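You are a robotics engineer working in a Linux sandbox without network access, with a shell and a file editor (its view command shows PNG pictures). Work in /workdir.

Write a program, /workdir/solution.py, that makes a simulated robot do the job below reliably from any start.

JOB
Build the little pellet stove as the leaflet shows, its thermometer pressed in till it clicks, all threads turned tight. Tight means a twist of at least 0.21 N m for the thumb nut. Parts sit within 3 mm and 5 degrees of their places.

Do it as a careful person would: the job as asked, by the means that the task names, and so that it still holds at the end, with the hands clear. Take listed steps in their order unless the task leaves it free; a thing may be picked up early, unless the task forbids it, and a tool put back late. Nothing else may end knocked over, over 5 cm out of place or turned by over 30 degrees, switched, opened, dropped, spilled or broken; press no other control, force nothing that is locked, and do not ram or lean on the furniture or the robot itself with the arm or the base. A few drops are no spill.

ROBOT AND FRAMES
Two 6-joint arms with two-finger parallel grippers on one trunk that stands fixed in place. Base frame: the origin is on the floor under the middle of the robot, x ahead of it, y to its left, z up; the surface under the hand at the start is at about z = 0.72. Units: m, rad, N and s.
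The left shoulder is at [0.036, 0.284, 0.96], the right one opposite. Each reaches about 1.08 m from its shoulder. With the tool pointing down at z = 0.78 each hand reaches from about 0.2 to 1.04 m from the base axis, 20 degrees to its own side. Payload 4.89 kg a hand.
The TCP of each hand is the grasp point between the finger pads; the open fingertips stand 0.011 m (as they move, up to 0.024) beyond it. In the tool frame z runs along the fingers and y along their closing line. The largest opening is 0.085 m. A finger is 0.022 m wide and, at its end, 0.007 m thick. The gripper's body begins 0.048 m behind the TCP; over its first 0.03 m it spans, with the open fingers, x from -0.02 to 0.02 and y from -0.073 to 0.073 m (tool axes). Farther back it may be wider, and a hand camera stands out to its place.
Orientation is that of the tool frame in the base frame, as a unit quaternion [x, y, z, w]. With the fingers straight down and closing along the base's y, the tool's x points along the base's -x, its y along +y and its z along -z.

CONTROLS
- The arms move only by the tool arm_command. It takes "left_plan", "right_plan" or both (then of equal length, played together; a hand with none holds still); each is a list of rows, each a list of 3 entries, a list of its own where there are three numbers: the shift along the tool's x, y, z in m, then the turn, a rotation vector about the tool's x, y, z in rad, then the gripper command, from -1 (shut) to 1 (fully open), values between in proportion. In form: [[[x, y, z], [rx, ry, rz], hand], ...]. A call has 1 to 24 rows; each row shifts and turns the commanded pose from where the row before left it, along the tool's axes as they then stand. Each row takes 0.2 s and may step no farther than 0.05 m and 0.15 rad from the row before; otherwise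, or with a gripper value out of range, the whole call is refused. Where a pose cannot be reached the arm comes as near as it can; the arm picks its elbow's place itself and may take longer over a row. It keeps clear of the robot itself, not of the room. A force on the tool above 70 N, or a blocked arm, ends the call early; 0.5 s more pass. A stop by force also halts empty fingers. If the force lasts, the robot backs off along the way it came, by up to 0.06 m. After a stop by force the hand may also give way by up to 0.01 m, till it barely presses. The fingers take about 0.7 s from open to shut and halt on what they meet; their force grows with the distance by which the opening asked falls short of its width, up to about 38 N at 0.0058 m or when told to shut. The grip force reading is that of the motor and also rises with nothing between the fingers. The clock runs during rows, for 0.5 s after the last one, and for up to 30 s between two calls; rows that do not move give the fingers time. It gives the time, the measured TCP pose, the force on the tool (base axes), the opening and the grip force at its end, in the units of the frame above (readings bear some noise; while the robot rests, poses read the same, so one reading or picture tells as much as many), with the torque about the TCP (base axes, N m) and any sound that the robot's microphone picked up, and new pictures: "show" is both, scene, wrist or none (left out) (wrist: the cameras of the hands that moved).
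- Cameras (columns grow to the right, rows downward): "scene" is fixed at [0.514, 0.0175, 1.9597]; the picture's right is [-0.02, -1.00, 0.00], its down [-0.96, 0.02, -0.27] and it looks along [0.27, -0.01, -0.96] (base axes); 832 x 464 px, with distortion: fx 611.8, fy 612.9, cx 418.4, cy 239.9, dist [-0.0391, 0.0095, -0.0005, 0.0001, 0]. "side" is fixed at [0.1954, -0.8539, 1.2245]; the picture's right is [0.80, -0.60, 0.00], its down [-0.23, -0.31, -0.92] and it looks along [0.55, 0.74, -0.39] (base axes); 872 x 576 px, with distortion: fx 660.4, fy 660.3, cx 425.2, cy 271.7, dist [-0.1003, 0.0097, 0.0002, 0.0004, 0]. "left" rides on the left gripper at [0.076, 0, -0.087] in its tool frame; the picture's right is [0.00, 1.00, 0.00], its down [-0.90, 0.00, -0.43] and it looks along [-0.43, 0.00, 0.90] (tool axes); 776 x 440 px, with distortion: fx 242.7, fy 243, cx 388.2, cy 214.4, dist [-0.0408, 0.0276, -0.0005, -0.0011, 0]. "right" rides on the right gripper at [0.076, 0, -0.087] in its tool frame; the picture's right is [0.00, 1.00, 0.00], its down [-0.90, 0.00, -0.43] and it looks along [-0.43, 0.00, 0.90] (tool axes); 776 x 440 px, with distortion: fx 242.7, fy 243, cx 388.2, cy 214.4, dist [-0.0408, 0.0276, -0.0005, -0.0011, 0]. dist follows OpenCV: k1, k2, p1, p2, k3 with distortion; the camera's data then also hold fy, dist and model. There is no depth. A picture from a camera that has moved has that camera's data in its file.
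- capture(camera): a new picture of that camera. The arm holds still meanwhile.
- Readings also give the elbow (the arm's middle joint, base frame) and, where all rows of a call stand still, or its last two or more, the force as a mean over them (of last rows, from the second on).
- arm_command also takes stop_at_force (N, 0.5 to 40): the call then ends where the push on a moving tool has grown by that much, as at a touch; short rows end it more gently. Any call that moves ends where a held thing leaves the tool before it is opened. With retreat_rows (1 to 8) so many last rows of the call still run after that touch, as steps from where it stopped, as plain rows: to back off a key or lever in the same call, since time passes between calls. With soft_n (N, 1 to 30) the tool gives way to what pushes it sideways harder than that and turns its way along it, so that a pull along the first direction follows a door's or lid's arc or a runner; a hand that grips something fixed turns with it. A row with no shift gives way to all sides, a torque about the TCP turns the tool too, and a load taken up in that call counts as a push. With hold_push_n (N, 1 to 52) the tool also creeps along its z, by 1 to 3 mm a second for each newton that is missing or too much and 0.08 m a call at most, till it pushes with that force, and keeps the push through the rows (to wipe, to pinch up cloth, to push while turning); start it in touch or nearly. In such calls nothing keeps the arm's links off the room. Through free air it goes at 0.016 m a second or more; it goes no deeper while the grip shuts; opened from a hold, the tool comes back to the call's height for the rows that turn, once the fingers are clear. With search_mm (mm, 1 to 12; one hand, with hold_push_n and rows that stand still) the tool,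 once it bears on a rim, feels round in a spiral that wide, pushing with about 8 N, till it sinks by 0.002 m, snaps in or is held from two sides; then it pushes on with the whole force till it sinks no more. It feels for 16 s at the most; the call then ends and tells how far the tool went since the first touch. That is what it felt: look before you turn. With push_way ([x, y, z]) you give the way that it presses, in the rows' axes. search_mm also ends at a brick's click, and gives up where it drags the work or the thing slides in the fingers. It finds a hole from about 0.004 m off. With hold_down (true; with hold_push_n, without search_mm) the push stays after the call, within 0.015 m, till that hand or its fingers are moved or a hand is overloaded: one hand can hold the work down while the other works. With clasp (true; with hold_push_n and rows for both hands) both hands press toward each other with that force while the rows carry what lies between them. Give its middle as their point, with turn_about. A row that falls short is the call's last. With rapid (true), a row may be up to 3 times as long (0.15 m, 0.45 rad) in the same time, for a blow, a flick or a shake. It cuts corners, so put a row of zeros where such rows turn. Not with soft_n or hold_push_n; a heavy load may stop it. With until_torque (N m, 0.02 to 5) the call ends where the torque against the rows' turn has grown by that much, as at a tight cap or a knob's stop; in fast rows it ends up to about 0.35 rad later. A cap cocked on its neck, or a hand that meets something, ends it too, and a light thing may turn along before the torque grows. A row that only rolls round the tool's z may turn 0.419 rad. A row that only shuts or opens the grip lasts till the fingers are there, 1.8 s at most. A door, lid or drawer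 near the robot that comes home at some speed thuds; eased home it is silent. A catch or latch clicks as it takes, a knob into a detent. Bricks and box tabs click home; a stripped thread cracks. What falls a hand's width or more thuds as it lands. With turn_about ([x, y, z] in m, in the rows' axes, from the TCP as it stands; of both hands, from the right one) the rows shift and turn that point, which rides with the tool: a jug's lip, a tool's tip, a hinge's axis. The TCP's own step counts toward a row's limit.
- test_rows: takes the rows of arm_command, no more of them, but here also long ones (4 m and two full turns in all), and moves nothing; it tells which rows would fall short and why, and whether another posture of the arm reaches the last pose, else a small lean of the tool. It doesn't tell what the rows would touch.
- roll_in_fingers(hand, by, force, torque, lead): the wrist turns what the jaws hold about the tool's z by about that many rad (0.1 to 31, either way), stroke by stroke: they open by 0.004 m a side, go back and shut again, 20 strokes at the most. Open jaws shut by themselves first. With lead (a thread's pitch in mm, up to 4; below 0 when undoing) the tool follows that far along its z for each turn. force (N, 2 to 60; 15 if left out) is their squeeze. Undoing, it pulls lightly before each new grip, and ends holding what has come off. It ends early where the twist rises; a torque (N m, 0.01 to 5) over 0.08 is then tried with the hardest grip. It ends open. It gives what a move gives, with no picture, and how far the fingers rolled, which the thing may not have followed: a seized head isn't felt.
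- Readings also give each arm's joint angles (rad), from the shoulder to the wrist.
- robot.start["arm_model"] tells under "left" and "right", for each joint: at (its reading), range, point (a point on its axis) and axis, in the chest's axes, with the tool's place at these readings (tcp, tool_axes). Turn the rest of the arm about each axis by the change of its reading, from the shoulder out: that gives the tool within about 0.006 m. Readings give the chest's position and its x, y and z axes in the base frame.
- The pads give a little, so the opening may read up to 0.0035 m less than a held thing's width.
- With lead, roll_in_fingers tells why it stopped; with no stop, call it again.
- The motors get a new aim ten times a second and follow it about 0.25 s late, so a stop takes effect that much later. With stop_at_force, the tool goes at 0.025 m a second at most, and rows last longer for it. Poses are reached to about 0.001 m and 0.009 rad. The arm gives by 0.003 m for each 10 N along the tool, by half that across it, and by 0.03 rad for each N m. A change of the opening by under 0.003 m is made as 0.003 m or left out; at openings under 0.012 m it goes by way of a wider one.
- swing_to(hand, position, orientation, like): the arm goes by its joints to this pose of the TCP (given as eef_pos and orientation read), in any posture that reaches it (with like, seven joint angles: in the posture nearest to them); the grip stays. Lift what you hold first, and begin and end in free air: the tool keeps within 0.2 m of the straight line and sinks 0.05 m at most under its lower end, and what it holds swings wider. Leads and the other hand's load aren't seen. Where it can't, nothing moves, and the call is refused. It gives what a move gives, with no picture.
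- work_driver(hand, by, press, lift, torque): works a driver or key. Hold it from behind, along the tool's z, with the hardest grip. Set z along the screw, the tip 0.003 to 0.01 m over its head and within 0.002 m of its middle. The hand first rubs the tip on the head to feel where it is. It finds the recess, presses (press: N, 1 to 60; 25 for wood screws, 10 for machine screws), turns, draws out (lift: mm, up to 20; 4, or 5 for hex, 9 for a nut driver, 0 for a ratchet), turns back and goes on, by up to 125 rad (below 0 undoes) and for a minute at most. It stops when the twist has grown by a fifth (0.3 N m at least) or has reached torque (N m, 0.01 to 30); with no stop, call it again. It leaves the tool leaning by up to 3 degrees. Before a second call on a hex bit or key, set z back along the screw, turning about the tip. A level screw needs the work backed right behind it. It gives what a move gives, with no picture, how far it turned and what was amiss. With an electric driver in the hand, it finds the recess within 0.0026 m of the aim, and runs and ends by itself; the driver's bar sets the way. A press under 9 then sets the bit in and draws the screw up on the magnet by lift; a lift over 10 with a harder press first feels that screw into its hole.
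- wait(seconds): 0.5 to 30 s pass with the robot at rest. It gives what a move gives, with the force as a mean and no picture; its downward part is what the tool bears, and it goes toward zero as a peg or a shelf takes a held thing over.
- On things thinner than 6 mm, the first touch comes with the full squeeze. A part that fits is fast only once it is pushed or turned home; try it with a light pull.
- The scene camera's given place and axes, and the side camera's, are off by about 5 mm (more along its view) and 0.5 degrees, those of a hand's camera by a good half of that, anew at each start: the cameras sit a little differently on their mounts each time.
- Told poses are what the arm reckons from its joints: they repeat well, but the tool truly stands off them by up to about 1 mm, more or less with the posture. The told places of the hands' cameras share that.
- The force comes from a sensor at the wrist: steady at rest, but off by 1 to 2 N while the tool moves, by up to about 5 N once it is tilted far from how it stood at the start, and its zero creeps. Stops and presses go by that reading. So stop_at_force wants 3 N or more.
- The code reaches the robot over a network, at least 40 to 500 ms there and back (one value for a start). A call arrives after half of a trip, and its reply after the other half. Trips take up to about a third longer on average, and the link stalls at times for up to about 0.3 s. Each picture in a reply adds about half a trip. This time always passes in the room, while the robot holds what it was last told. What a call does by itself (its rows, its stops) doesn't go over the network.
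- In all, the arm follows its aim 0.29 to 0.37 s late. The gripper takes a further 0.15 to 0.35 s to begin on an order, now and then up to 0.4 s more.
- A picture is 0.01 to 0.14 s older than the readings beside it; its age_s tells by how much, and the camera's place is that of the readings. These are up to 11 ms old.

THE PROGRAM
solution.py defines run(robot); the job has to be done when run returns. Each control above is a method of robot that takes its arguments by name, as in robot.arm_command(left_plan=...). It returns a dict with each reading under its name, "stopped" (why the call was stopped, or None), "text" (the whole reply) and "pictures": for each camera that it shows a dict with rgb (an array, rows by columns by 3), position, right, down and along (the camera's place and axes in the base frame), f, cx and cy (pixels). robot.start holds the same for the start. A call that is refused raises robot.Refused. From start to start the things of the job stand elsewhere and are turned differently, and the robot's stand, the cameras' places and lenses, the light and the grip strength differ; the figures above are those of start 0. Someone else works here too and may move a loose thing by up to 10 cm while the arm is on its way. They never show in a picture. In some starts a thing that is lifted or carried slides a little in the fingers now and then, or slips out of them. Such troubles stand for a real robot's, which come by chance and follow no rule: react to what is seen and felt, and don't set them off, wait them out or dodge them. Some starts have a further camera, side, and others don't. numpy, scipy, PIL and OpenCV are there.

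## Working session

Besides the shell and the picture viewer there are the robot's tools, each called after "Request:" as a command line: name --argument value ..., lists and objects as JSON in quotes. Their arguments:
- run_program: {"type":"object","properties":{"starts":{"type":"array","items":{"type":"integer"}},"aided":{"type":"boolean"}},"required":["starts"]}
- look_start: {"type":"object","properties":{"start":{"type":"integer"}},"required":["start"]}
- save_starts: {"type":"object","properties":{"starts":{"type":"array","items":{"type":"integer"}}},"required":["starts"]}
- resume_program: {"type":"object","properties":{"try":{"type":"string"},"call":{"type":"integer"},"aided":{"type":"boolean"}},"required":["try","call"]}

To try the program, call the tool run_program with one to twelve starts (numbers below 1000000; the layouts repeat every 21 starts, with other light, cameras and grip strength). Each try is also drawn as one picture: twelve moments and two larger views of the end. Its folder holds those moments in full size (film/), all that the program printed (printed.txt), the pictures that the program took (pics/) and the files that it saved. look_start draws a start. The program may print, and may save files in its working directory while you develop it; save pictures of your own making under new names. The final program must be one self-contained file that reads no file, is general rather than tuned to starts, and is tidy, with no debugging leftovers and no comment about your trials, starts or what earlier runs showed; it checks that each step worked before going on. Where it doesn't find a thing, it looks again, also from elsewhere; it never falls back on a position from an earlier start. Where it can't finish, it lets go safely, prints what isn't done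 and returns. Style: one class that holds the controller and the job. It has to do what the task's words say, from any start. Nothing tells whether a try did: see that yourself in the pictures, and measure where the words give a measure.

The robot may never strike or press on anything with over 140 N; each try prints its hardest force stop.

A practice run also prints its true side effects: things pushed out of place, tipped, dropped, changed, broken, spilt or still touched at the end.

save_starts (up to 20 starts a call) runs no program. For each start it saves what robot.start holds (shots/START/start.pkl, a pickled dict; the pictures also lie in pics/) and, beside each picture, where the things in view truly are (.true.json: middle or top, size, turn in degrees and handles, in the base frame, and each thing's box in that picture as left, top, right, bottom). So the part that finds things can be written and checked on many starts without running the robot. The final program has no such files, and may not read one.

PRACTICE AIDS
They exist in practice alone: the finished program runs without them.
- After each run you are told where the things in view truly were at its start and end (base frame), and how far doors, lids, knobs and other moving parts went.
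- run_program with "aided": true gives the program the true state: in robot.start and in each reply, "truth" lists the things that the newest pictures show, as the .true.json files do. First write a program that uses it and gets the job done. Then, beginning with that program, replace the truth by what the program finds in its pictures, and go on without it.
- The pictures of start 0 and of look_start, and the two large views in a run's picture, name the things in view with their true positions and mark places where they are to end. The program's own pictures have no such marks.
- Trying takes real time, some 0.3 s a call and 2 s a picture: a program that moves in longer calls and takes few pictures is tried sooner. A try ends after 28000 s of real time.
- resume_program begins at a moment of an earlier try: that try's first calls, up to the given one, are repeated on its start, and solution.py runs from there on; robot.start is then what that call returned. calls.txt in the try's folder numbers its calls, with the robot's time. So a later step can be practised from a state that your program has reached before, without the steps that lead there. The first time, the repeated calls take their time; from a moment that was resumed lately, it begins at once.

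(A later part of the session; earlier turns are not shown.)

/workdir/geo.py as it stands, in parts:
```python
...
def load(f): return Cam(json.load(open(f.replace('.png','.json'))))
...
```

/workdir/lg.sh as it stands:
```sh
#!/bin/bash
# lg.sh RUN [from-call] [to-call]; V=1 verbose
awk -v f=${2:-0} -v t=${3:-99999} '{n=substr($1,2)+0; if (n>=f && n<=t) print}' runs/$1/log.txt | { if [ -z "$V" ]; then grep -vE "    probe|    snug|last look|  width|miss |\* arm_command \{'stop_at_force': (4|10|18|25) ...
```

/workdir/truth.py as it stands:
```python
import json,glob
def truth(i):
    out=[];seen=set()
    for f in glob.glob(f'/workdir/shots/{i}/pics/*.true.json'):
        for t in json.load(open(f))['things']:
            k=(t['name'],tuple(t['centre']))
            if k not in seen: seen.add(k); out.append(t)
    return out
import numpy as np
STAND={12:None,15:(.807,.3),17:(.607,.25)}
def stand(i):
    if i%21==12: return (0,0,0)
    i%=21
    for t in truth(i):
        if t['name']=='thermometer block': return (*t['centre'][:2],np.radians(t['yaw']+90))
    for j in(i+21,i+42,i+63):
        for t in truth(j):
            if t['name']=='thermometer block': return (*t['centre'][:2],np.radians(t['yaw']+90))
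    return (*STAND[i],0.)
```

```bash
cd /workdir; W=200 ./lg.sh 030_start18 | grep -vE 'hold |parent|  lowered|  glance' | tail -70
```

```text
[63] == checkpoint setback t 176.0 real 223
[64] search thermometer
[72]   inspect 0.40/79/0 0.40/79/0 0.39/79/0 0.39/79/0 0.28/90/0 0.28/90/0 0.27/90/0 0.26/90/0 0.22/59/0 0.18/90/0
[72]   inspected thermometer 0.4 (641.4 213.4 732.7 | -76.60 49.54 92.04) tilt 79 err [1.1 0.1 0.2] tilt 81 yaw 45.0
[72] take thermometer left lean 42 skew 0 width 0.034 open 0.064
[76]   find thermometer 0.21 of [0.21] (640.9 216.7 732.7 | -77.90 48.41 93.62) err [-0.   3.2  0.2] tilt 81 yaw 45.0
[76]   find thermometer 0.14 of [0.14 0.12 0.14] (621.4 180.2 732.7 | -77.99 48.33 93.73) err [-19.5 -33.4   0.2] tilt 81 yaw 45.0
[76]   find thermometer 0.27 of [0.21 0.12 0.27 0.25] (659.3 197.6 732.7 | 43.12 70.67 -53.14) err [ 34.4 -48.7   0.2] tilt 81 yaw 45.0
[76] search thermometer
[84]   inspect 0.42/77/0 0.41/77/0 0.40/78/0 0.40/76/0 0.27/90/0 0.26/90/0 0.26/90/0 0.26/90/0 0.23/59/0 0.23/59/0
[84]   inspected thermometer 0.42 (641.3 213.9 731.5 | -74.99 48.09 93.42) tilt 77 err [ 0.9  0.5 -0.3] tilt 81 yaw 45.0
[84] take thermometer left lean 42 skew 0 width 0.034 open 0.064
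[88]   find thermometer 0.19 of [0.19] (640.8 217.2 731.5 | -76.29 46.95 95.07) err [-0.2  3.5 -0.3] tilt 81 yaw 45.0
[88]   find thermometer 0.14 of [0.11 0.12 0.14] (623.4 181.8 731.5 | -75.76 47.41 94.41) err [-17.3 -31.8  -0.3] tilt 81 yaw 45.0
[88]   find thermometer 0.29 of [0.19 0.11 0.29 0.24] (661.2 200.4 731.5 | 63.17 57.71 -80.13) err [ 26.3 -47.7  -0.3] tilt 81 yaw 45.0
[88] search thermometer
[96]   inspect 0.39/79/0 0.38/76/0 0.38/79/0 0.36/77/0 0.23/90/0 0.23/90/0 0.23/90/0 0.22/90/0 0.21/59/0 0.20/59/0
[96]   inspected thermometer 0.39 (641.2 213.2 733.0 | -76.99 49.48 92.08) tilt 79 err [ 0.8 -0.   0.4] tilt 81 yaw 45.0
[96] take thermometer left lean 44 skew 0 width 0.034 open 0.064
[100]   find thermometer 0.19 of [0.19] (640.7 215.8 733.0 | -77.75 48.81 93.01) err [-0.1  2.4  0.4] tilt 81 yaw 45.0
[100]   find thermometer 0.17 of [0.14 0.16 0.17] (653.2 236.0 733.0 | -70.19 54.99 83.80) err [16.1 23.8  0.4] tilt 81 yaw 45.0
[100]   find thermometer 0.28 of [0.19 0.12 0.28 0.13] (612.8 260.6 733.0 | 33.16 74.45 -41.08) err [-8.2 16.9  0.4] tilt 81 yaw 45.0
[100] search thermometer
[108]   inspect 0.43/77/0 0.43/77/0 0.42/77/0 0.41/76/0 0.38/78/0 0.27/90/0 0.26/90/0 0.26/90/0 0.26/90/0 0.22/90/10
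[108]   inspected thermometer 0.43 (641.7 213.9 731.6 | -75.95 48.12 93.38) tilt 78 err [ 1.2  0.4 -0.5] tilt 81 yaw 45.0
[108] take thermometer left lean 42 skew 0 width 0.034 open 0.064
[112]   find thermometer 0.19 of [0.19] (641.2 216.5 731.6 | -77.12 47.08 94.86) err [ 0.1  2.7 -0.5] tilt 81 yaw 45.0
[112]   find thermometer 0.18 of [0.11 0.18 0.13] (663.4 234.7 731.6 | -75.27 48.71 92.53) err [23.2 21.4 -0.5] tilt 81 yaw 45.0
[112]   find thermometer 0.24 of [0.19 0.1  0.2  0.24] (660.6 200.2 731.6 | 65.34 57.14 -82.00) err [ 24.9 -47.8  -0.5] tilt 81 yaw 45.0
[112] search thermometer
[120]   inspect 0.39/77/0 0.38/77/0 0.38/79/0 0.37/79/0 0.27/90/0 0.27/90/0 0.27/90/0 0.27/90/0 0.20/90/0 0.19/90/0
[120]   inspected thermometer 0.39 (642.1 214.2 731.0 | -75.57 47.50 93.29) tilt 77 err [ 1.6  0.7 -1. ] tilt 81 yaw 45.0
[120] take thermometer left lean 32 skew 0 width 0.034 open 0.064
[124]   find thermometer 0.22 of [0.22] (641.2 215.1 731.0 | -75.94 47.17 93.77) err [ 0.6  1.5 -1. ] tilt 81 yaw 45.0
[124]   find thermometer 0.20 of [0.05 0.18 0.2 ] (635.0 212.5 731.0 | -69.46 52.54 85.52) err [-2.6  0.1 -1. ] tilt 81 yaw 45.0
[124]   find thermometer 0.27 of [0.22 0.27 0.23 0.25] (651.6 225.5 731.0 | 43.57 68.57 -56.32) err [ 25.9 -21.1  -1. ] tilt 81 yaw 45.0
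[124] search thermometer
[132]   inspect 0.39/79/0 0.38/79/0 0.38/79/0 0.27/90/0 0.26/90/0 0.26/90/0 0.21/59/0 0.19/59/0 0.19/90/0 0.19/180/0
[132]   inspected thermometer 0.39 (641.3 213.1 732.8 | -77.04 50.04 91.62) tilt 80 err [ 1.1 -0.1  0.1] tilt 81 yaw 45.0
[132] take thermometer left lean 35 skew 0 width 0.034 open 0.064
[136]   find thermometer 0.24 of [0.24] (640.7 215.4 732.8 | -77.50 49.65 92.18) err [0.2 2.1 0.1] tilt 81 yaw 45.0
[136]   find thermometer 0.21 of [0.11 0.21 0.15] (634.6 212.9 732.8 | -71.03 54.92 84.36) err [-2.8  0.7  0.1] tilt 81 yaw 45.0
[136]   find thermometer 0.25 of [0.24 0.25 0.22 0.19] (653.4 214.2 732.8 | 66.80 58.55 -80.68) err [ 17.8 -33.9   0.1] tilt 81 yaw 45.0
[136] search thermometer
[144]   inspect 0.52/77/0 0.51/77/0 0.32/90/0 0.31/90/0 0.31/90/0 0.27/90/10 0.26/90/0 0.20/90/0 0.20/59/0 0.20/59/0
[144]   inspected thermometer 0.52 (641.0 213.5 731.9 | -75.03 49.27 92.31) tilt 78 err [ 0.9  0.3 -0.2] tilt 81 yaw 45.0
[144] take thermometer left lean 42 skew 0 width 0.034 open 0.064
[148]   find thermometer 0.19 of [0.19] (639.9 216.9 731.9 | -76.40 48.08 94.02) err [-0.8  3.4 -0.2] tilt 81 yaw 45.0
[148]   find thermometer 0.16 of [0.11 0.16 0.16] (645.4 191.3 731.9 | -80.69 44.18 99.38) err [  2.7 -23.3  -0.2] tilt 81 yaw 45.0
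[148]   find thermometer 0.26 of [0.19 0.12 0.2  0.26] (653.1 191.9 731.9 | 42.71 69.44 -53.58) err [ 28.2 -54.4  -0.2] tilt 81 yaw 45.0
[148] search thermometer
[156]   inspect 0.40/78/0 0.40/78/0 0.40/78/0 0.40/78/0 0.27/90/0 0.27/90/0 0.27/90/0 0.27/90/0 0.24/60/0 0.20/90/0
[156]   inspected thermometer 0.4 (641.5 213.4 732.3 | -76.28 49.07 92.68) tilt 79 err [1.1 0.  0. ] tilt 81 yaw 45.0
[156] take thermometer left lean 43 skew 0 width 0.034 open 0.064
[160]   find thermometer 0.19 of [0.19] (640.3 215.9 732.3 | -76.82 48.61 93.33) err [-0.3  2.4  0. ] tilt 81 yaw 45.0
[160]   find thermometer 0.17 of [0.12 0.17 0.14] (654.3 234.3 732.3 | -68.89 54.99 83.57) err [17.5 22.1  0. ] tilt 81 yaw 45.0
[160]   find thermometer 0.26 of [0.19 0.09 0.26 0.14] (612.6 256.7 732.3 | 29.20 74.73 -36.60) err [-7.1 14.2  0. ] tilt 81 yaw 45.0
[160] SETBACK the thermometer could not be gripped
[160] == checkpoint setback t 454.2 real 542
[161] search thermometer
[169]   inspect 0.41/79/1 0.41/79/1 0.41/79/1 0.41/79/1 0.26/90/0 0.26/90/0 0.26/90/0 0.26/90/0 0.20/59/0 0.19/59/0
[169]   inspected thermometer 0.41 (641.1 213.1 733.1 | -76.61 49.78 91.62) tilt 79 err [ 0.9 -0.1  0.6] tilt 81 yaw 45.0
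[169] take thermometer left lean 44 skew 0 width 0.034 open 0.064
[173]   find thermometer 0.21 of [0.21] (640.1 217.0 733.1 | -77.57 48.95 92.79) err [-0.6  3.6  0.6] tilt 81 yaw 45.0
[173]   find thermometer 0.15 of [0.14 0.13 0.15] (625.1 180.7 733.1 | -77.05 49.40 92.16) err [-15.3 -32.6   0.6] tilt 81 yaw 45.0
[173]   find thermometer 0.31 of [0.21 0.1  0.31 0.23] (612.3 260.3 733.1 | 32.03 74.78 -39.74) err [-8.2 16.9  0.6] tilt 81 yaw 45.0
[173] search thermometer
[181]   inspect 0.38/79/0 0.38/79/0 0.37/78/0 0.37/77/0 0.24/90/0 0.24/90/0 0.23/90/0 0.23/90/0 0.20/90/0 0.19/59/0
[181]   inspected thermometer 0.38 (641.5 213.2 732.7 | -77.44 48.86 92.10) tilt 79 err [ 1.  -0.1  0.1] tilt 81 yaw 45.0
[183]   overview 0.61/90/[637. 232. 737.] 0.44/59/[1068.  667.  732.] 0.43/59/[1046.  667.  732.] 0.38/0/[1148. -234.  739.] 0.35/180/[627. 236. 739.] 0.33/0/[1198. -139.  739.]
```

```bash
cd /workdir; W=200 ./lg.sh 030_start20 | grep -vE 'parent|  lowered|  glance' | tail -40
```

```text
[264] SETBACK the guard slipped out of the fingers
[264] == checkpoint setback t 633.5 real 708
[265] search guard
[275]   inspect 0.76/90/0 0.70/89/0 0.66/92/3 0.58/89/4 0.57/89/4 0.39/59/0 0.39/60/0 0.38/60/0 0.36/59/0 0.35/90/32
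[275]   inspected guard 0.76 (794.2 -20.8 747.9 | -118.47 15.57 -116.26) tilt 91 err [1.2 0.1 0.6] tilt 90 yaw -88.0
[275] take guard right lean 17 skew 0 width 0.052000000000000005 open 0.082
[279]   find guard 0.78 of [0.78] (794.4 -19.4 747.9 | -118.50 15.67 -116.31) err [1.4 1.5 0.6] tilt 90 yaw -88.0
[279]   both 0.79 (794.4 -20.7 747.9 | -118.48 15.62 -116.28) err [1.4 0.2 0.6] tilt 90 yaw -88.0
[284]   backing out None
[285] take guard right lean 17 skew 0 width 0.052000000000000005 open 0.082
[289]   find guard 0.80 of [0.8] (792.6 -20.0 747.9 | -118.80 16.89 -116.95) err [0.6 0.3 0.6] tilt 90 yaw -89.0
[289]   both 0.8 (792.7 -20.0 747.9 | -118.77 16.77 -116.89) err [0.7 0.4 0.6] tilt 90 yaw -89.0
[294]   backing out None
[295] take guard right lean 17 skew 0 width 0.052000000000000005 open 0.082
[299]   find guard 0.78 of [0.78] (790.7 -18.6 747.9 | -119.14 18.32 -117.69) err [0.7 1.2 0.6] tilt 90 yaw -91.0
[299]   both 0.8 (790.8 -19.2 747.9 | -119.12 18.22 -117.63) err [0.8 0.6 0.6] tilt 90 yaw -91.0
[303]   backing out None
[304] search guard
[314]   inspect 0.71/90/-1 0.68/89/0 0.47/90/0 0.47/90/0 0.37/59/0 0.37/60/0 0.36/59/0 0.35/60/0 0.31/90/0 0.30/90/32
[314]   inspected guard 0.71 (790.2 -19.1 747.3 | -119.04 19.03 -117.62) tilt 91 err [ 1.2  0.5 -0.1] tilt 90 yaw -91.0
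[314] take guard right lean 17 skew 0 width 0.052000000000000005 open 0.082
[318]   find guard 0.82 of [0.82] (789.8 -17.9 747.3 | -119.11 19.33 -117.78) err [ 0.8  1.6 -0.1] tilt 90 yaw -91.0
[318]   both 0.71 (790.2 -19.3 747.3 | -119.07 19.14 -117.68) err [ 1.2  0.3 -0.1] tilt 90 yaw -91.0
[321] park guard (603.9 108.7 775.0 | 0.28 -85.94 0.30) tilt 86 lean 4
[325]   hold 0.20 (-0.2 0.4 0.0 | -0.01 -0.00 0.01) 0.56 (-1.1 0.6 1.0 | -0.01 1.70 0.01) F [-0.4  0.4 -3.1]
[329] search guard
[338]   inspect 0.66/84/51 0.66/84/51 0.61/85/53 0.60/85/53 0.30/59/43 0.29/59/43 0.29/59/43 0.26/59/54 0.24/0/29 0.22/59/43
[338]   inspected guard 0.66 (604.5 109.7 773.1 | 0.63 -84.57 0.57) tilt 85 err [ 0.6 -0.7 -0.4] tilt 96 yaw 91.0
[338] take guard left lean 66 skew 19 width 0.003 open 0.018
[338] SETBACK there is no clear way
[338] == checkpoint setback t 823.9 real 912
[339] take guard left lean 66 skew 19 width 0.003 open 0.018
[339] SETBACK there is no clear way
[339] == checkpoint setback t 831.6 real 918
[340] take guard left lean 66 skew 19 width 0.003 open 0.018
[340] SETBACK there is no clear way
[340] == checkpoint setback t 833.5 real 920
[341] take guard left lean 66 skew 19 width 0.003 open 0.018
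[341] SETBACK there is no clear way
[341] == checkpoint setback t 835.3 real 922
```

```bash
cd /workdir; cat tmp/off.py tmp/crop.py tmp/t2.py sub.py; grep -h tilts runs/*/log.txt | cut -c1-200; grep -l tilts runs/*/log.txt
```

```text
import sys,glob,pickle,time; sys.path.insert(0,'/workdir')
exec(''.join(open(f).read() for f in sorted(glob.glob('/workdir/src/[a-y]*.py')))+open('/workdir/src/z_dev.py').read())
from truth import *
def LOG(*a): pass
def tpose(t):
    k=NAMES[t['name']]; sh=SHAPES[k]; P=flat(*t['centre'][:2],np.radians(t['yaw']+90),t['centre'][2])@frame(turn=Y*-np.radians(t['tilt']))
    mid=(sh.low+sh.high)/2
    if k=='cowl': mid=np.array([0,0,.0225])
    return k,P@frame(-mid)
def world(i):
    b=StoveBuilder(Record(start=pickle.load(open(f'/workdir/shots/{i}/start.pkl','rb'))))
    s=stand(i)
    if i%21==12: home=flat(.58,-.6,np.radians(-46))
    else: home=flat(*s)@frame((.1265,-.17,0))
    b.base=b.add('base',home); b.base.seated=True; b.table=b.home=home
    b.add('stand',home@frame((-.1265,.17,0)))
    T={}
    for j in (i,i+21,i+42,i+63):
        for t in truth(j):
            if t['name'] in NAMES and NAMES[t['name']]!='stand' and not any(n==t['name'] and size(np.subtract(c,t['centre']))<.012 for n,c in T): T[t['name'],tuple(t['centre'])]=t
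    for t in T.values():
        k,P=tpose(t); b.add(k,P if k in PLATE_PLACES else ground_of(P))
    if b.named('guard'): b.add('rack',ground_of(b.named('guard')[0].pose@inverse(PLATE_PLACES['guard'])))
    for hand in SIDES:
        poses = (b.rest_pose(hand, heading * SIDES[hand]) for heading in np.arange(-0.3, -1.2, -0.15))
        b.rests[hand] = next((p for p in poses if b.clearance(hand, [p], WIDEST) > 0.035), b.rests[hand])
    return b
def state(run,n):
    b=StoveBuilder(Record(start=pickle.load(open('/workdir/shots/0/start.pkl','rb'))))
    c,d=pickle.load(open(f'/workdir/runs/{run}/state_{n}.pkl','rb')); b.__dict__.update(d)
    for t in b.things: t.shape=SHAPES[t.name]; t.taken_at=t.pose
    b.done=STEPS[:len(b.done)]
    b.base.shape = model(BASE + [moved(s, st.place[:3, 3]) for st in b.done for s in SHAPES[st.name].solids], 5)
    return b
def snap(run,n):
    d=pickle.load(open(f'/workdir/runs/{run}/snaps/{n:04d}.pkl','rb'))
    b=StoveBuilder(Record(start=pickle.load(open('/workdir/shots/0/start.pkl','rb'))))
    b.hand,b.tools,b.width,b.in_hand,b.table=d['hand'],d['tools'],d['width'],d['in_hand'],d['table']; b.done=STEPS[:d['done']]
    for name,pose,known,held in d['things']:
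        t=b.add(name,pose); t.known=known
        if held: b.load=t
        if name=='base': b.base=t; t.shape=model(BASE + [moved(s, st.place[:3, 3]) for st in b.done for s in SHAPES[st.name].solids], 5)
    v=Record(**d['view']); v.image=cv2.imread(f'/workdir/runs/{run}/snaps/{n:04d}.png')[...,::-1].astype('f4')+12.5
    v.hands=[(gripper(round(min(WIDEST,b.width),3)),b.tools[h]) for h in ([b.hand] if d['camera'] in SIDES else SIDES)]
    b.mounts[d['camera']]=v.mount; DEV.truth=d['truth']
    return b,v
exec(open('/workdir/tmp/off.py').read())
def crop(run,n,name,half=60,zoom=4,pose=None):
    b,v=snap(run,n); c=[t for t in DEV.truth if NAMES.get(t['name'])==name]
    cam=camera_pose(v)
    if pose is None:
        t=min(c,key=lambda t:size(t['centre']-cam[:3,3])); ctr=np.array([t['centre']]); print(n,t['centre'],t['tilt'],t['yaw'])
    else: ctr=middle_of(SHAPES[name],pose)[None]
    px=project(v,carry(inverse(cam),ctr))[0]
    im=cv2.warpAffine(v.image-12,np.array([[zoom,0,zoom*(half-px[0])],[0,zoom,zoom*(half-px[1])]]),(2*half*zoom,)*2,flags=cv2.INTER_CUBIC).clip(0,255).astype('u1')[...,::-1].copy()
    if pose is not None:
        e=visible_edges(v,SHAPES[name],pose); p,_=edge_pixels(e,pose)
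        for q in (p-px+half)*zoom: cv2.circle(im,tuple(int(round(x)) for x in q),1,(0,0,255),-1)
    return im
def sheet(ims,cols,out):
    while len(ims)%cols: ims.append(0*ims[0])
    cv2.imwrite(out,np.vstack([np.hstack(ims[i:i+cols]) for i in range(0,len(ims),cols)]))
if __name__=='__main__' and len(sys.argv)>2:
    sheet([crop(sys.argv[1],int(n),sys.argv[2],45,4) for n in sys.argv[3:]],4,'/workdir/tmp/a.png')
exec(open('/workdir/tmp/off.py').read())
import sys
rng=np.random.default_rng(int(sys.argv[1]))
IDX={s.name:k for k,s in reversed(list(enumerate(STEPS)))}
def settle(name,goal):
    t=np.degrees(tilt_of(goal)); g=flat(*middle_of(SHAPES[name],goal)[:2],np.arctan2(goal[1,2],goal[0,2]))
    if name=='front' and t<80: return g@FALLS[name][0]
    if name in('lid','brick') and 5<t<70: return flat(*g[:2,3],yaw_of(goal))
    return goal
for name in sys.argv[3:]:
  for ri,rest in enumerate(FALLS[name]):
    if not has_fallen(rest): continue
    res=[]
    for trial in range(int(sys.argv[2])):
        run,n=('025_start137',{'brick':86,'guard':233,'grate':266}.get(name,338))
        b=state(run,n); thing=b.named(name)[0]; chain=[]
        while True:
            P=flat(*thing.pose[:2,3]+rng.uniform(-.15,.1,2),rng.uniform(-np.pi,np.pi))@rest
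            own=footprint(thing.shape,[P],0.003)
            if not any(overlap(own,footprint(s,[p],0)) for s,p in b.scenery(thing)) and np.all(abs(carry(inverse(b.table),P[:3,3])[:2])<(.36,.56)): break
        thing.pose=P
        if name in('nut','brick'): b.things=[t for t in b.things if t.name!=name or t is thing]
        def take(th,mk):
            p=mk()
            if p: chain.append('%s%d/%d%s'%(p.hand[0],np.degrees(lean_of(th.pose@p.grasp.pose)),np.degrees(lean_of(p.goal@p.grasp.held)),'s' if p.grasp.skew else ''))
            return p
        def transfer(th,mk):
            p=take(th,mk)
            if not p: raise RuntimeError('reach')
            th.pose=settle(name,p.goal); chain.append('>%d'%np.degrees(tilt_of(th.pose)))
        def stow(th):
            b.fetch(STOW_THERMOMETER); th.pose=b.seat_of(STOW_THERMOMETER); chain.append('stow')
        b.take,b.transfer,b.stow=take,transfer,stow; b.lift=lambda *a:None; b.measure=lambda *a:None; b.find_base=lambda *a:None
        t0=time.time(); near=min((round(1e3*float(distance(s,carry(inverse(p),carry(P,thing.shape.points))).min())),t.name) for t in b.things if t is not thing for s,p in [(t.shape,t.pose)]); chain.append(str(near))
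        try: b.fetch(STEPS[IDX[name]]); ok='ok'
        except RuntimeError as e: ok='FAIL '+str(e)[-14:]
        r=min(bearing(h,P[:3,3])[1] for h in SIDES); top=np.degrees(np.arctan2(P[1,2],P[0,2]))
        print(name,round(np.degrees(tilt_of(rest))),'r %.2f top %d'%(r,top),ok,' '.join(chain),'%.0fs'%(time.time()-t0),flush=True)
def sub(p,a,b,n=1):
    p='/workdir/src/'+p+'.py'; s=open(p).read(); assert a in s,(p,a); open(p,'w').write(s.replace(a,b) if n==0 else s.replace(a,b,n))
def cut(p,a,b,new):
    p='/workdir/src/'+p+'.py'; s=open(p).read(); i=s.index(a); j=s.index(b,i) if b else len(s); open(p,'w').write(s[:i]+new+s[j:])
[630] tilts [('flame guard', 6), ('stove front', 3)]
[638] tilts [('flame guard', 6), ('stove front', 3), ('chimney pipe', 1), ('rain cowl', 1)]
[736] tilts [('flame guard', 6), ('stove front', 3)]
runs/025_start134/log.txt
runs/025_start145/log.txt
runs/030_start26/log.txt
```

```bash
cd /workdir; W=200 ./lg.sh 030_start26 | grep -vE 'hold |parent|  lowered|  glance|  inspect |  find' | cut -c1-170 | head -120
```

```text
[3] table (-0.1 -1.2 0.0 | -0.05) 0.92
[6] table (0.2 1.6 0.0 | -0.01) 0.73
[16] calibrated right 4 0.74 (1.7 -1.3 -1.4 | -0.07 -0.01 -0.01) (835.3 129.0 720.0 | -0.11)
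[25] calibrated left 4 0.69 (-2.1 1.2 -2.2 | -0.19 -0.08 -0.04) (834.4 129.3 720.0 | 0.15)
[25] == checkpoint survey t 91.5 real 135
[25] work place 0.42 (686.7 102.9 720.0 | 0.15) ['brick', 'thermometer']
[25] take brick right lean 0 skew 0 width 0.05 open 0.068
[32] park brick (553.4 -147.5 720.0 | -58.70) lean 0
[40] take thermometer left lean 0 skew 0 width 0.034 open 0.064
[43] take thermometer left lean 0 skew 0 width 0.034 open 0.064
[59]   before release [-0.807 -0.231  1.176] 0.1
[62] take base left lean 0 skew 0 width 0.004 open 0.034
[70]   dragged [19.3  4.   0.1] None
[83] calibrated right 4 0.73 (1.6 -1.5 -1.4 | -0.08 -0.01 -0.02) (692.9 113.4 720.0 | 0.79)
[92] calibrated left 4 0.7 (-2.1 1.3 -2.1 | -0.17 -0.10 -0.03) (692.1 113.7 720.0 | 1.05)
[92] == checkpoint near t 260.8 real 308
[92] take brick right lean 0 skew 0 width 0.05 open 0.08
[117]   before release [0.099 0.378 3.78 ] 0.2
[122]   seat brick 0.97 0.98 [ 0.255  0.375 -0.122] 0.5 err [ 0.1 -1.3 -0.1] yaw -89.0
[122] == checkpoint step 0 brick t 325.8 real 377
[122] take brick right lean 0 skew 0 width 0.05 open 0.08
[148]   before release [-0.972 -0.406  3.371] 0.4
[153]   seat brick 0.95 0.97 [-0.702 -0.823 -0.522] 0.5 err [ 0.8 -1.3 -0.5] yaw 91.0
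[153] == checkpoint step 1 brick t 388.8 real 446
[153] take brick right lean 0 skew 0 width 0.05 open 0.08
[188]   before release [-0.378  1.381  9.27 ] 0.4
[193]   seat brick 0.94 0.78 [ 0.076  0.802 -1.435] 1.5 err [ 0.6 -1.2 -1.4] yaw 91.0
[193] == checkpoint step 2 brick t 466.6 real 532
[193] take brick right lean 0 skew 0 width 0.05 open 0.08
[240]   before release [0.76  0.173 5.557] 0.7
[245]   seat brick 0.93 0.97 [ 1.048 -0.685 -0.587] 2.2 err [ 0.4 -1.5 -0.6] yaw -89.0
[245] == checkpoint step 3 brick t 567.6 real 654
[245] take guard right lean 3 skew 0 width 0.003 open 0.033
[249]   both 0.77 (935.9 -234.0 726.0 | 0.09 -3.69 2.72) err [ 0.2 -1.1 -0.1] tilt 3 yaw -87.0
[315]   before release [-0.228  2.582  0.961] 2.9
[320]   seat guard 0.96 0.97 [0.043 0.021 0.344] 2.9 err [-0.2 -0.9  0.3] tilt 3 yaw 91.0
[320] == checkpoint step 4 guard t 711.2 real 859
[320] take grate right lean 0 skew 0 width 0.003 open 0.033
[353]   before release [-0.077  0.292 -1.003] 0.3
[358]   seat grate 0.71 0.73 [ 1.223 -0.238  0.092] 0.4 err [-0.1 -0.4 -0.2] yaw -89.0
[358] == checkpoint step 5 grate t 788.6 real 954
[361] take hood left lean 0 skew 0 width 0.0174 open 0.047
[371] INJECTED hood (691.1 113.9 816.5 | 0.18 0.83 1.19) height 94
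[371] SETBACK the hood slipped out of the fingers
[371] == checkpoint setback t 824.2 real 994
[372] search hood
[380]   inspected hood 0.64 (691.0 113.5 750.2 | 0.11 0.58 0.80) tilt 1 err [-0.8 -0.5 -0.1] yaw -89.0
[383]   seat hood 0.82 0.84 [-0.721 -0.29  -0.279] 0.6 err [-0.7 -0.5 -0.6] yaw -89.0
[383] == checkpoint step 6 hood t 858.1 real 1034
[383] take nut left lean 0 skew 0 width 0.028 open 0.058
[387]   both 0.64 (633.2 382.1 720.0 | 0.09) err [-0.8 -0.9  0.5] yaw -169.0
[401]   before release [ 0.532 -0.398  6.321] 0.2
[402]   rolled 18.326 [-2.141  0.185  2.711]
[403]   rolled 15.708 [-1.07   0.884  0.726]
[404]   rolled 4.52 [ 1.937 -0.212 -0.181]
[409]   seat nut 0.83 0.83 [-0.668 -0.66   0.082] 1.0 err [-0.4 -0.4  0.6] yaw 115.0
[409] == checkpoint step 7 nut t 1080.9 real 1321
[409] take nut left lean 23 skew 0 width 0.028 open 0.058
[413]   both 0.68 (949.5 647.3 720.0 | 0.09) err [-0.5 -0.7  0.5] yaw -150.0
[417] park nut (952.2 553.2 720.0 | -44.91) lean 23
[422] INJECTED nut (952.7 553.3 715.4 | 0.33 -0.21 -45.20) height -5
[422] SETBACK the nut slipped out of the fingers
[422] == checkpoint setback t 1120.1 real 1366
[423] search nut
[431]   inspected nut 0.74 (950.6 552.4 720.0 | 0.00) err [-0.4 -0.6  0.5] tilt 0 yaw 165.0
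[431] take nut left lean 0 skew 0 width 0.028 open 0.058
[447]   searched F [ 0.3 -1.4  0.9] [ 1.086 -1.084  5.557]
[448]   before release [ 1.085 -1.044  5.716] 0.1
[449]   rolled 18.326 [-2.218  1.314  3.015]
[450]   rolled 15.708 [-2.857  1.235  0.53 ]
[451]   rolled 3.229 [ 2.301 -0.756  0.094]
[456]   seat nut 0.81 0.81 [ 0.33   0.731 -0.106] 2.0 err [-0.6  0.2  0.4] yaw 121.0
[456] == checkpoint step 8 nut t 1372.6 real 1698
[456] take thermometer left lean 0 skew 0 width 0.034 open 0.064
[464] INJECTED thermometer (693.8 248.0 840.1 | 0.05 -0.28 83.55) height 120
[464] SETBACK the thermometer slipped out of the fingers
[464] == checkpoint setback t 1396.5 real 1724
[465] search thermometer
[475]   inspected thermometer 0.65 (589.4 367.0 757.2 | 0.00 180.00 0.00) tilt 180 err [-0.6 -1.   0.6] tilt 180 yaw 53.0
[475] take thermometer left lean 45 skew 0 width 0.034 open 0.064
[479]   both 0.6 (588.8 367.0 757.2 | 0.00 180.00 0.00) err [-1.2 -1.   0.6] tilt 180 yaw 53.0
[483] park thermometer (536.4 363.2 737.0 | -12.00 91.13 35.18) tilt 90 lean 45
[490] search thermometer
[494]   inspected thermometer 0.63 (535.4 360.9 737.0 | -12.81 91.11 35.95) tilt 90 err [-1.6 -1.5 -0. ] tilt 90 yaw 120.0
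[494] take thermometer left lean 45 skew 0 width 0.034 open 0.064
[498]   both 0.57 (536.3 362.1 737.0 | -11.77 91.14 34.96) err [-0.6 -0.7 -0. ] tilt 90 yaw 120.0
[510]   before release [0.303 0.075 0.44 ] 0.1
[513] take thermometer left lean 0 skew 0 width 0.034 open 0.064
[530]   searched F [ 0.  -1.   0.8] [ 3.296  2.248 11.307]
[532]   before release [ 3.016  2.323 11.096] 0.7
[538]   searched F [-0.2 -0.8  0.7] [ 2.961  2.732 11.084]
[540]   before release [ 2.932  2.586 10.983] 0.9
[546]   searched F [ 0.2 -1.1  0.6] [ 2.158  0.942 10.976]
[548]   before release [ 2.261  1.08  10.775] 0.8
[549] SETBACK the thermometer does not go into its place
[549] == checkpoint setback t 1641.7 real 2067
[559]   searched F [ 0.7 -0.5  0.9] [ 1.778  0.271 10.834]
[561]   before release [ 2.153  0.523 10.151] 1.0
[567]   pressed 15 6.4 [-1.6  0.4 14.9] []
[568]   pressed 25 5.6 [-3.6  2.  24.5] []
[569]   pressed 35 -1.0 [-4.8  3.2 34.1] ['heard: snap']
[575]   seat thermometer 0.81 0.82 [ 1.679 -0.346  0.989] 1.1 err [-0.3 -0.8  2.1] yaw -87.0
[575] == checkpoint step 9 thermometer t 1703.7 real 2163
[578] take front right lean 12 skew 0 width 0.049 open 0.079
[600]   before release [ 0.292 -0.269 -0.078] 0.3
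[605]   seat front 0.78 0.82 [ 0.04  -1.085  0.011] 1.1 err [ 0.1 -0.9 -0.1] tilt 1 yaw -89.0
[605] == checkpoint step 10 front t 1774.7 real 2252
[605] take hopper left lean 0 skew 0 width 0.056 open 0.085
[621]   searched F [-1.3  0.2  5.1] [ 0.193  0.694 -0.721]
[622]   before release [ 0.496  0.479 -0.635] 0.3
[627]   seat hopper 0.79 0.79 [ 0.099 -0.203  0.35 ] 0.2 err [-0.5 -0.4  1. ] yaw 46.0
[627] == checkpoint step 11 hopper t 1841.9 real 2362
[627] take lid left lean 0 skew 0 width 0.019 open 0.049
[642]   before release [ 0.045 -0.189  0.886] 0.2
[647]   seat lid 0.93 0.93 [-0.229 -0.772  0.394] 0.2 err [-0.9 -0.2 -1.3] yaw -120.0
[647] == checkpoint step 12 lid t 1886.3 real 2416
[647] take chimney left lean 0 skew 0 width 0.046 open 0.076
[655] INJECTED chimney (601.8 121.2 889.6 | 0.11 -0.03 14.94) height 170
[655] SETBACK the chimney slipped out of the fingers
[655] == checkpoint setback t 1906.9 real 2437
```

```bash
cd /workdir; cat > tmp/t8.py <<'E'
import pickle,glob,sys,numpy as np
for run in sys.argv[2:]:
    last=None; print(run)
    for f in sorted(glob.glob(f'/workdir/runs/{run}/snaps/*.pkl')):
        d=pickle.load(open(f,'rb'))
        t=[t for t in d['truth'] if t['name']==sys.argv[1]]
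        if t:
            base=[p for n,p,k,h in d['things'] if n=='base']
            rel=(np.linalg.inv(base[0])@np.r_[t[0]['centre'],1])[:3]*1e3 if base else None
            if t[0]['tilt']!=last: print('  ',f[-8:-4],'done',d['done'],t[0]['tilt'],t[0]['yaw'],np.round(rel,1) if rel is not None else '')
            last=t[0]['tilt']
E
./py tmp/t8.py 'flame guard' 025_start134 025_start145 030_start26 025_start133 025_start137 025_start139 025_start141; ls runs/030_start26
```

```text
025_start134
   0003 done 0 3 -91.0 
   0235 done 4 4 -90.0 [ 259.  -338.3   32. ]
   0244 done 4 2 -90.0 [58.7 -0.3 97. ]
   0309 done 4 3 -90.0 [59.6 -3.1 68. ]
   0312 done 4 2 -90.0 [59.6 -0.1 75. ]
   0329 done 4 3 -90.0 [59.5  0.1 56. ]
   0332 done 4 6 -90.0 [58.5  0.1 56. ]
025_start145
   0003 done 0 3 -82.0 
   0267 done 4 4 -82.0 [ 257.5 -354.3   32. ]
   0276 done 4 2 -90.0 [60.2  1.6 94. ]
   0291 done 4 3 -90.0 [57.5  0.5 56. ]
   0621 done 15 6 -89.0 [63.5  3.4 56. ]
030_start26
   0003 done 0 3 -87.0 
   0257 done 4 2 91.0 [58.  -1.1 94. ]
   0315 done 4 3 91.0 [59.   0.8 57. ]
   0720 done 15 6 92.0 [58.9  3.1 56. ]
025_start133
   0003 done 0 3 -108.0 
   0450 done 4 2 -89.0 [59.7 -0.4 95. ]
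   0466 done 4 3 -90.0 [57.6 -0.3 56. ]
   0469 done 4 6 -90.0 [56.6 -0.3 56. ]
025_start137
   0003 done 0 3 -97.0 
   0244 done 4 2 -90.0 [59.5 -1.3 96. ]
   0264 done 4 3 -90.0 [56.6 -0.2 56. ]
025_start139
   0003 done 0 3 -71.0 
   0240 done 4 2 90.0 [59.6 -1.2 95. ]
   0257 done 4 3 90.0 [57.8 -0.2 56. ]
025_start141
   0003 done 0 3 -71.0 
   0278 done 4 4 -60.0 [ 272.5 -285.1   32. ]
   0288 done 4 2 90.0 [59.5  1.6 95. ]
   0306 done 4 3 90.0 [60.4 -0.1 56. ]
calls.txt
film
film.png
log.txt
pics
printed.txt
snaps
solution.py
state_122.pkl
state_153.pkl
state_193.pkl
state_245.pkl
state_25.pkl
state_320.pkl
state_358.pkl
state_371.pkl
state_383.pkl
state_409.pkl
state_422.pkl
state_456.pkl
state_464.pkl
state_549.pkl
state_575.pkl
state_605.pkl
state_627.pkl
state_647.pkl
state_655.pkl
state_686.pkl
state_695.pkl
state_711.pkl
state_92.pkl
```

```bash
cd /workdir; grep -H "seat guard" runs/*/log.txt runs/*/printed.txt 2>/dev/null | cut -c1-170; V=1 W=200 ./lg.sh 025_start134 300 333 | cut -c1-180
```

```text
runs/017_start38/log.txt:[118]   seat guard 0.93 0.6 [ 0.038 -0.779  3.706] 2.6 err [ 1.  -0.8  3.8] tilt 3 yaw 90.0
runs/022_start80/log.txt:[122]   seat guard 0.98 0.98 [-1.042 -0.05   1.066] 1.3 err [-0.6  0.8 -5.9] tilt 5 yaw 90.0
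runs/022_start84/log.txt:[198]   seat guard 0.56 0.9 [-1.979  0.22  -0.233] 2.4 err [-2.3  1.5 -0.3] tilt 5 yaw -89.0
runs/022_start91/log.txt:[203]   seat guard 0.73 0.77 [-1.832 -0.134 -0.236] 3.4 err [-1.7  0.3 -0.3] tilt 6 yaw -88.0
runs/023_start101/log.txt:[365]   seat guard 0.9 0.94 [0.348 1.636 1.638] 3.6 err [1.3 1.3 1.6] tilt 3 yaw 90.0
runs/023_start105/log.txt:[450]   seat guard 0.93 0.94 [-0.418 -0.149 -0.499] 1.7 err [ 1.  -1.6 -0.5] tilt 2 yaw -89.0
runs/023_start117/log.txt:[478]   seat guard 0.93 0.92 [-1.63  -0.277  0.381] 3.5 err [-1.   0.2  0.3] tilt 6 yaw 45.0
runs/025_start133/log.txt:[471]   seat guard 0.75 0.87 [ 0.077 -1.287  1.907] 5.8 err [ 1.2 -0.9  1.8] tilt 6 yaw -90.0
runs/025_start134/log.txt:[334]   seat guard 0.76 0.89 [ 0.136 -0.287  1.962] 6.0 err [-0.7 -0.5  1.8] tilt 6 yaw -90.0
runs/025_start137/log.txt:[266]   seat guard 0.97 0.96 [-0.137 -0.136  0.784] 2.8 err [2.3 0.1 0.8] tilt 3 yaw -90.0
runs/025_start139/log.txt:[262]   seat guard 0.96 0.96 [-0.09  -0.648  0.886] 2.8 err [ 1.  -0.6  0.9] tilt 3 yaw 90.0
runs/025_start141/log.txt:[311]   seat guard 0.88 0.88 [-0.188 -0.965 -0.697] 2.3 err [-1.6 -0.9 -0.7] tilt 3 yaw 90.0
runs/025_start145/log.txt:[296]   seat guard 0.97 0.97 [-0.252  0.109  0.526] 2.6 err [ 1.3 -1.4  0.5] tilt 3 yaw -90.0
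runs/030_start14/log.txt:[456]   seat guard 0.98 0.98 [ 0.064 -0.108 -0.064] 2.4 err [-1.1 -1.5 -0.1] tilt 2 yaw -90.0
runs/030_start16/log.txt:[379]   seat guard 0.94 0.97 [-0.131  0.608  0.888] 3.1 err [-1.2  0.4  0.9] tilt 3 yaw -89.0
runs/030_start26/log.txt:[320]   seat guard 0.96 0.97 [0.043 0.021 0.344] 2.9 err [-0.2 -0.9  0.3] tilt 3 yaw 91.0
[301]     probe [-2  1  0] [-0.015 -0.575 40.112] [ 1.1  0.4 -1.2] [ 0.197 -0.09   0.   ]
[303]     probe [0 3 0] [ 2.291  1.318 41.212] [ 1.4 -0.1 -1.5] [ 0.188 -0.079  0.   ]
[305]     probe [-2  2  0] [ 0.687  0.123 41.712] [ 2.2 -0.4 -0.6] [ 0.184 -0.074  0.   ]
[307]    * arm_command {'stop_at_force': 4} stopped in row 24 (right hand): force
[307]   lowered F [-0.4  0.9  1.5] M [-0.13  -0.023  0.054] [-0.735 -2.157 14.315]
[308]    * arm_command {'stop_at_force': 10} stopped in row 7 (right hand): force
[308]   lowered F [0.4 0.6 2.5] M [-0.106 -0.16   0.055] [-0.836 -2.257 14.315]
[309]   hold 0.95 (-0.0 0.1 -0.0 | 0.06) 0.95 (-0.6 0.2 -1.4 | 0.00 0.67 0.07) F [0.9 0.4 1.8]
[309]   before release [-0.76  -2.255 14.343] 2.4
[312]   hold 0.82 (-0.0 0.1 -0.0 | 0.06) 0.84 (0.8 0.1 0.7 | 0.00 -0.16 0.06) F [-0.6  0.3 -0.5]
[312]   parent base 0.71 (0.1 -0.2 0.0 | -0.04)
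[315]     miss (0.6 0.4 0.5 | 0.11 -0.15 0.16)
[317]     probe [0. 0. 0.] [ 0.605  0.596 16.432] [-0.1  0.2  0. ] [ 0.006  0.008 -0.   ]
[318]     probe [0. 0. 0.] [ 0.704  0.295 15.332] [-0.2 -0.2  0.7] [ 0.036 -0.01   0.   ]
[319]     probe [0. 0. 0.] [ 0.604  0.296 14.232] [0.1 0.1 0.6] [ 0.038 -0.008  0.   ]
[320]     probe [0. 0. 0.] [ 0.504  0.196 13.332] [-0.1  0.1  0.2] [ 0.047  0.013 -0.   ]
[321]     probe [0. 0. 0.] [ 0.404  0.196 12.532] [-0.1  0.1  0.6] [ 0.05   0.002 -0.   ]
[322]     probe [0. 0. 0.] [ 0.504  0.096 10.932] [ 0.5 -0.1  0.9] [ 0.035  0.014 -0.   ]
[325]     snug [-0.108  0.494  3.436] [ 0.4  0.1 -0.1] [-0.026 -0.035 -0.029]
[326]     snug [-0.545  0.696  3.536] [ 2.4 -0.9 -0.1] [-0.146 -0.426 -0.002]
[327]    * arm_command {'stop_at_force': 4} stopped in row 5 (right hand): force
[327]   lowered F [0.3 0.5 0.2] M [ 0.03  -0.203  0.013] [-0.361  0.288  2.539]
[328]    * arm_command {'stop_at_force': 10} stopped in row 7 (right hand): force
[328]   lowered F [0.5 1.7 1.9] M [ 0.166 -0.203  0.073] [-0.228  1.025  2.347]
[329]   hold 0.89 (-0.0 -0.2 -0.0 | 0.02) 0.90 (-0.0 -0.2 -0.7 | -0.00 0.51 0.03) F [2.7 2.5 1.1]
[329]   before release [-0.419  1.109  2.473] 3.2
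```

```bash
cd /workdir; ls runs | tr '\n' ' '; cat start0/pics/000_scene.json | head -30; ls shots/0/pics; python3 - <<'E'
import json,glob
for f in glob.glob('/workdir/shots/0/pics/*scene*.true.json'):
    d=json.load(open(f)); print(json.dumps(d)[:6000])
E
```

```text
002_start12 004_start0 005_start17 006_start17 007_start17 008_start0 008_start1 008_start10 008_start12 008_start2 008_start3 008_start4 008_start5 008_start6 008_start7 008_start8 008_start9 009_start0 010_start0 011_start0 012_start0 013_start0 013_start17 014_start17 015_start17 016_start0 017_start2 017_start38 017_start59 017_start7 018_start38 019_start38 020_start38 021_start38 022_start80 022_start84 022_start86 022_start91 023_start101 023_start105 023_start107 023_start112 023_start113 023_start117 024_start117 025_start133 025_start134 025_start137 025_start139 025_start141 025_start145 026_start139 027_start137 028_start137 029_start137 030_start14 030_start16 030_start18 030_start20 030_start24 030_start26 {"position": [0.514, 0.0175, 1.9597], "right": [-0.0186, -0.9998, 0.0], "down": [-0.963, 0.0179, -0.2688], "along": [0.2688, -0.005, -0.9632], "f": 611.8, "cx": 418.4, "cy": 239.9, "fy": 612.9, "dist": [-0.0391, 0.0095, -0.0005, 0.0001, 0], "model": "radial", "age_s": 0.112}000_left.json
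000_left.png
000_left.true.json
000_right.json
000_right.png
000_right.true.json
000_scene.json
000_scene.png
000_scene.true.json
000_side.json
000_side.png
000_side.true.json
{"time_s": 0.0, "things": [{"name": "fire brick", "centre": [0.817, -0.173, 0.731], "size": [0.05, 0.18, 0.022], "yaw": -90.0, "tilt": 0, "foot_top_z": [0.72, 0.742], "box": [493, 207, 524, 294]}, {"name": "fire brick", "centre": [0.819, -0.257, 0.731], "size": [0.05, 0.18, 0.022], "yaw": -96.0, "tilt": 0, "foot_top_z": [0.72, 0.742], "box": [533, 205, 563, 293]}, {"name": "fire brick", "centre": [0.817, -0.333, 0.731], "size": [0.05, 0.18, 0.022], "yaw": -90.0, "tilt": 0, "foot_top_z": [0.72, 0.742], "box": [568, 206, 601, 293]}, {"name": "fire brick", "centre": [0.775, -0.4, 0.731], "size": [0.05, 0.18, 0.022], "yaw": -91.0, "tilt": 0, "foot_top_z": [0.72, 0.742], "box": [602, 225, 635, 312]}, {"name": "flame guard", "centre": [0.965, -0.328, 0.752], "size": [0.18, 0.003, 0.052], "yaw": -98.0, "tilt": 3, "foot_top_z": [0.726, 0.778], "box": [534, 168, 625, 187]}, {"name": "stove front", "centre": [1.017, -0.336, 0.775], "size": [0.216, 0.019, 0.1], "yaw": -98.0, "tilt": 4, "foot_top_z": [0.725, 0.826], "box": [528, 134, 635, 162]}, {"name": "fire grate", "centre": [0.871, -0.491, 0.738], "size": [0.13, 0.056, 0.036], "yaw": 14.0, "tilt": 0, "foot_top_z": [0.72, 0.756], "box": [633, 187, 684, 255]}, {"name": "stove hood", "centre": [1.024, 0.36, 0.786], "size": [0.306, 0.275, 0.132], "yaw": -91.0, "tilt": 0, "foot_top_z": [0.72, 0.852], "box": [178, 84, 325, 224]}, {"name": "chimney pipe", "centre": [0.774, 0.281, 0.77], "size": [0.046, 0.046, 0.1], "yaw": -75.0, "tilt": 0, "foot_top_z": [0.72, 0.82], "box": [267, 252, 301, 284]}, {"name": "rain cowl", "centre": [0.687, 0.485, 0.742], "size": [0.054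, 0.054, 0.045], "yaw": -160.0, "tilt": 0, "foot_top_z": [0.72, 0.765], "box": [169, 302, 199, 330]}, {"name": "pellet hopper", "centre": [0.639, 0.254, 0.748], "size": [0.056, 0.056, 0.057], "yaw": -155.0, "tilt": 0, "foot_top_z": [0.72, 0.777]}, {"name": "hopper lid", "centre": [0.595, 0.08, 0.734], "size": [0.056, 0.056, 0.028], "yaw": -39.0, "tilt": 0, "foot_top_z": [0.72, 0.748], "box": [373, 346, 401, 375]}, {"name": "thumb nut", "centre": [0.691, -0.022, 0.727], "size": [0.028, 0.028, 0.015], "yaw": 91.0, "tilt": 0, "foot_top_z": [0.72, 0.735], "box": [429, 305, 444, 319]}, {"name": "thumb nut", "centre": [0.817, 0.477, 0.727], "size": [0.028, 0.028, 0.015], "yaw": -96.0, "tilt": 0, "foot_top_z": [0.72, 0.735], "box": [188, 247, 203, 262]}, {"name": "stove thermometer", "centre": [0.603, 0.377, 0.738], "size": [0.034, 0.034, 0.037], "yaw": 145.0, "tilt": 0, "foot_top_z": [0.72, 0.757]}, {"name": "thermometer block", "centre": [0.757, 0.2, 0.736], "size": [0.04, 0.04, 0.032], "yaw": -90.0, "tilt": 0, "foot_top_z": [0.72, 0.752], "box": [318, 272, 339, 292]}]}
```

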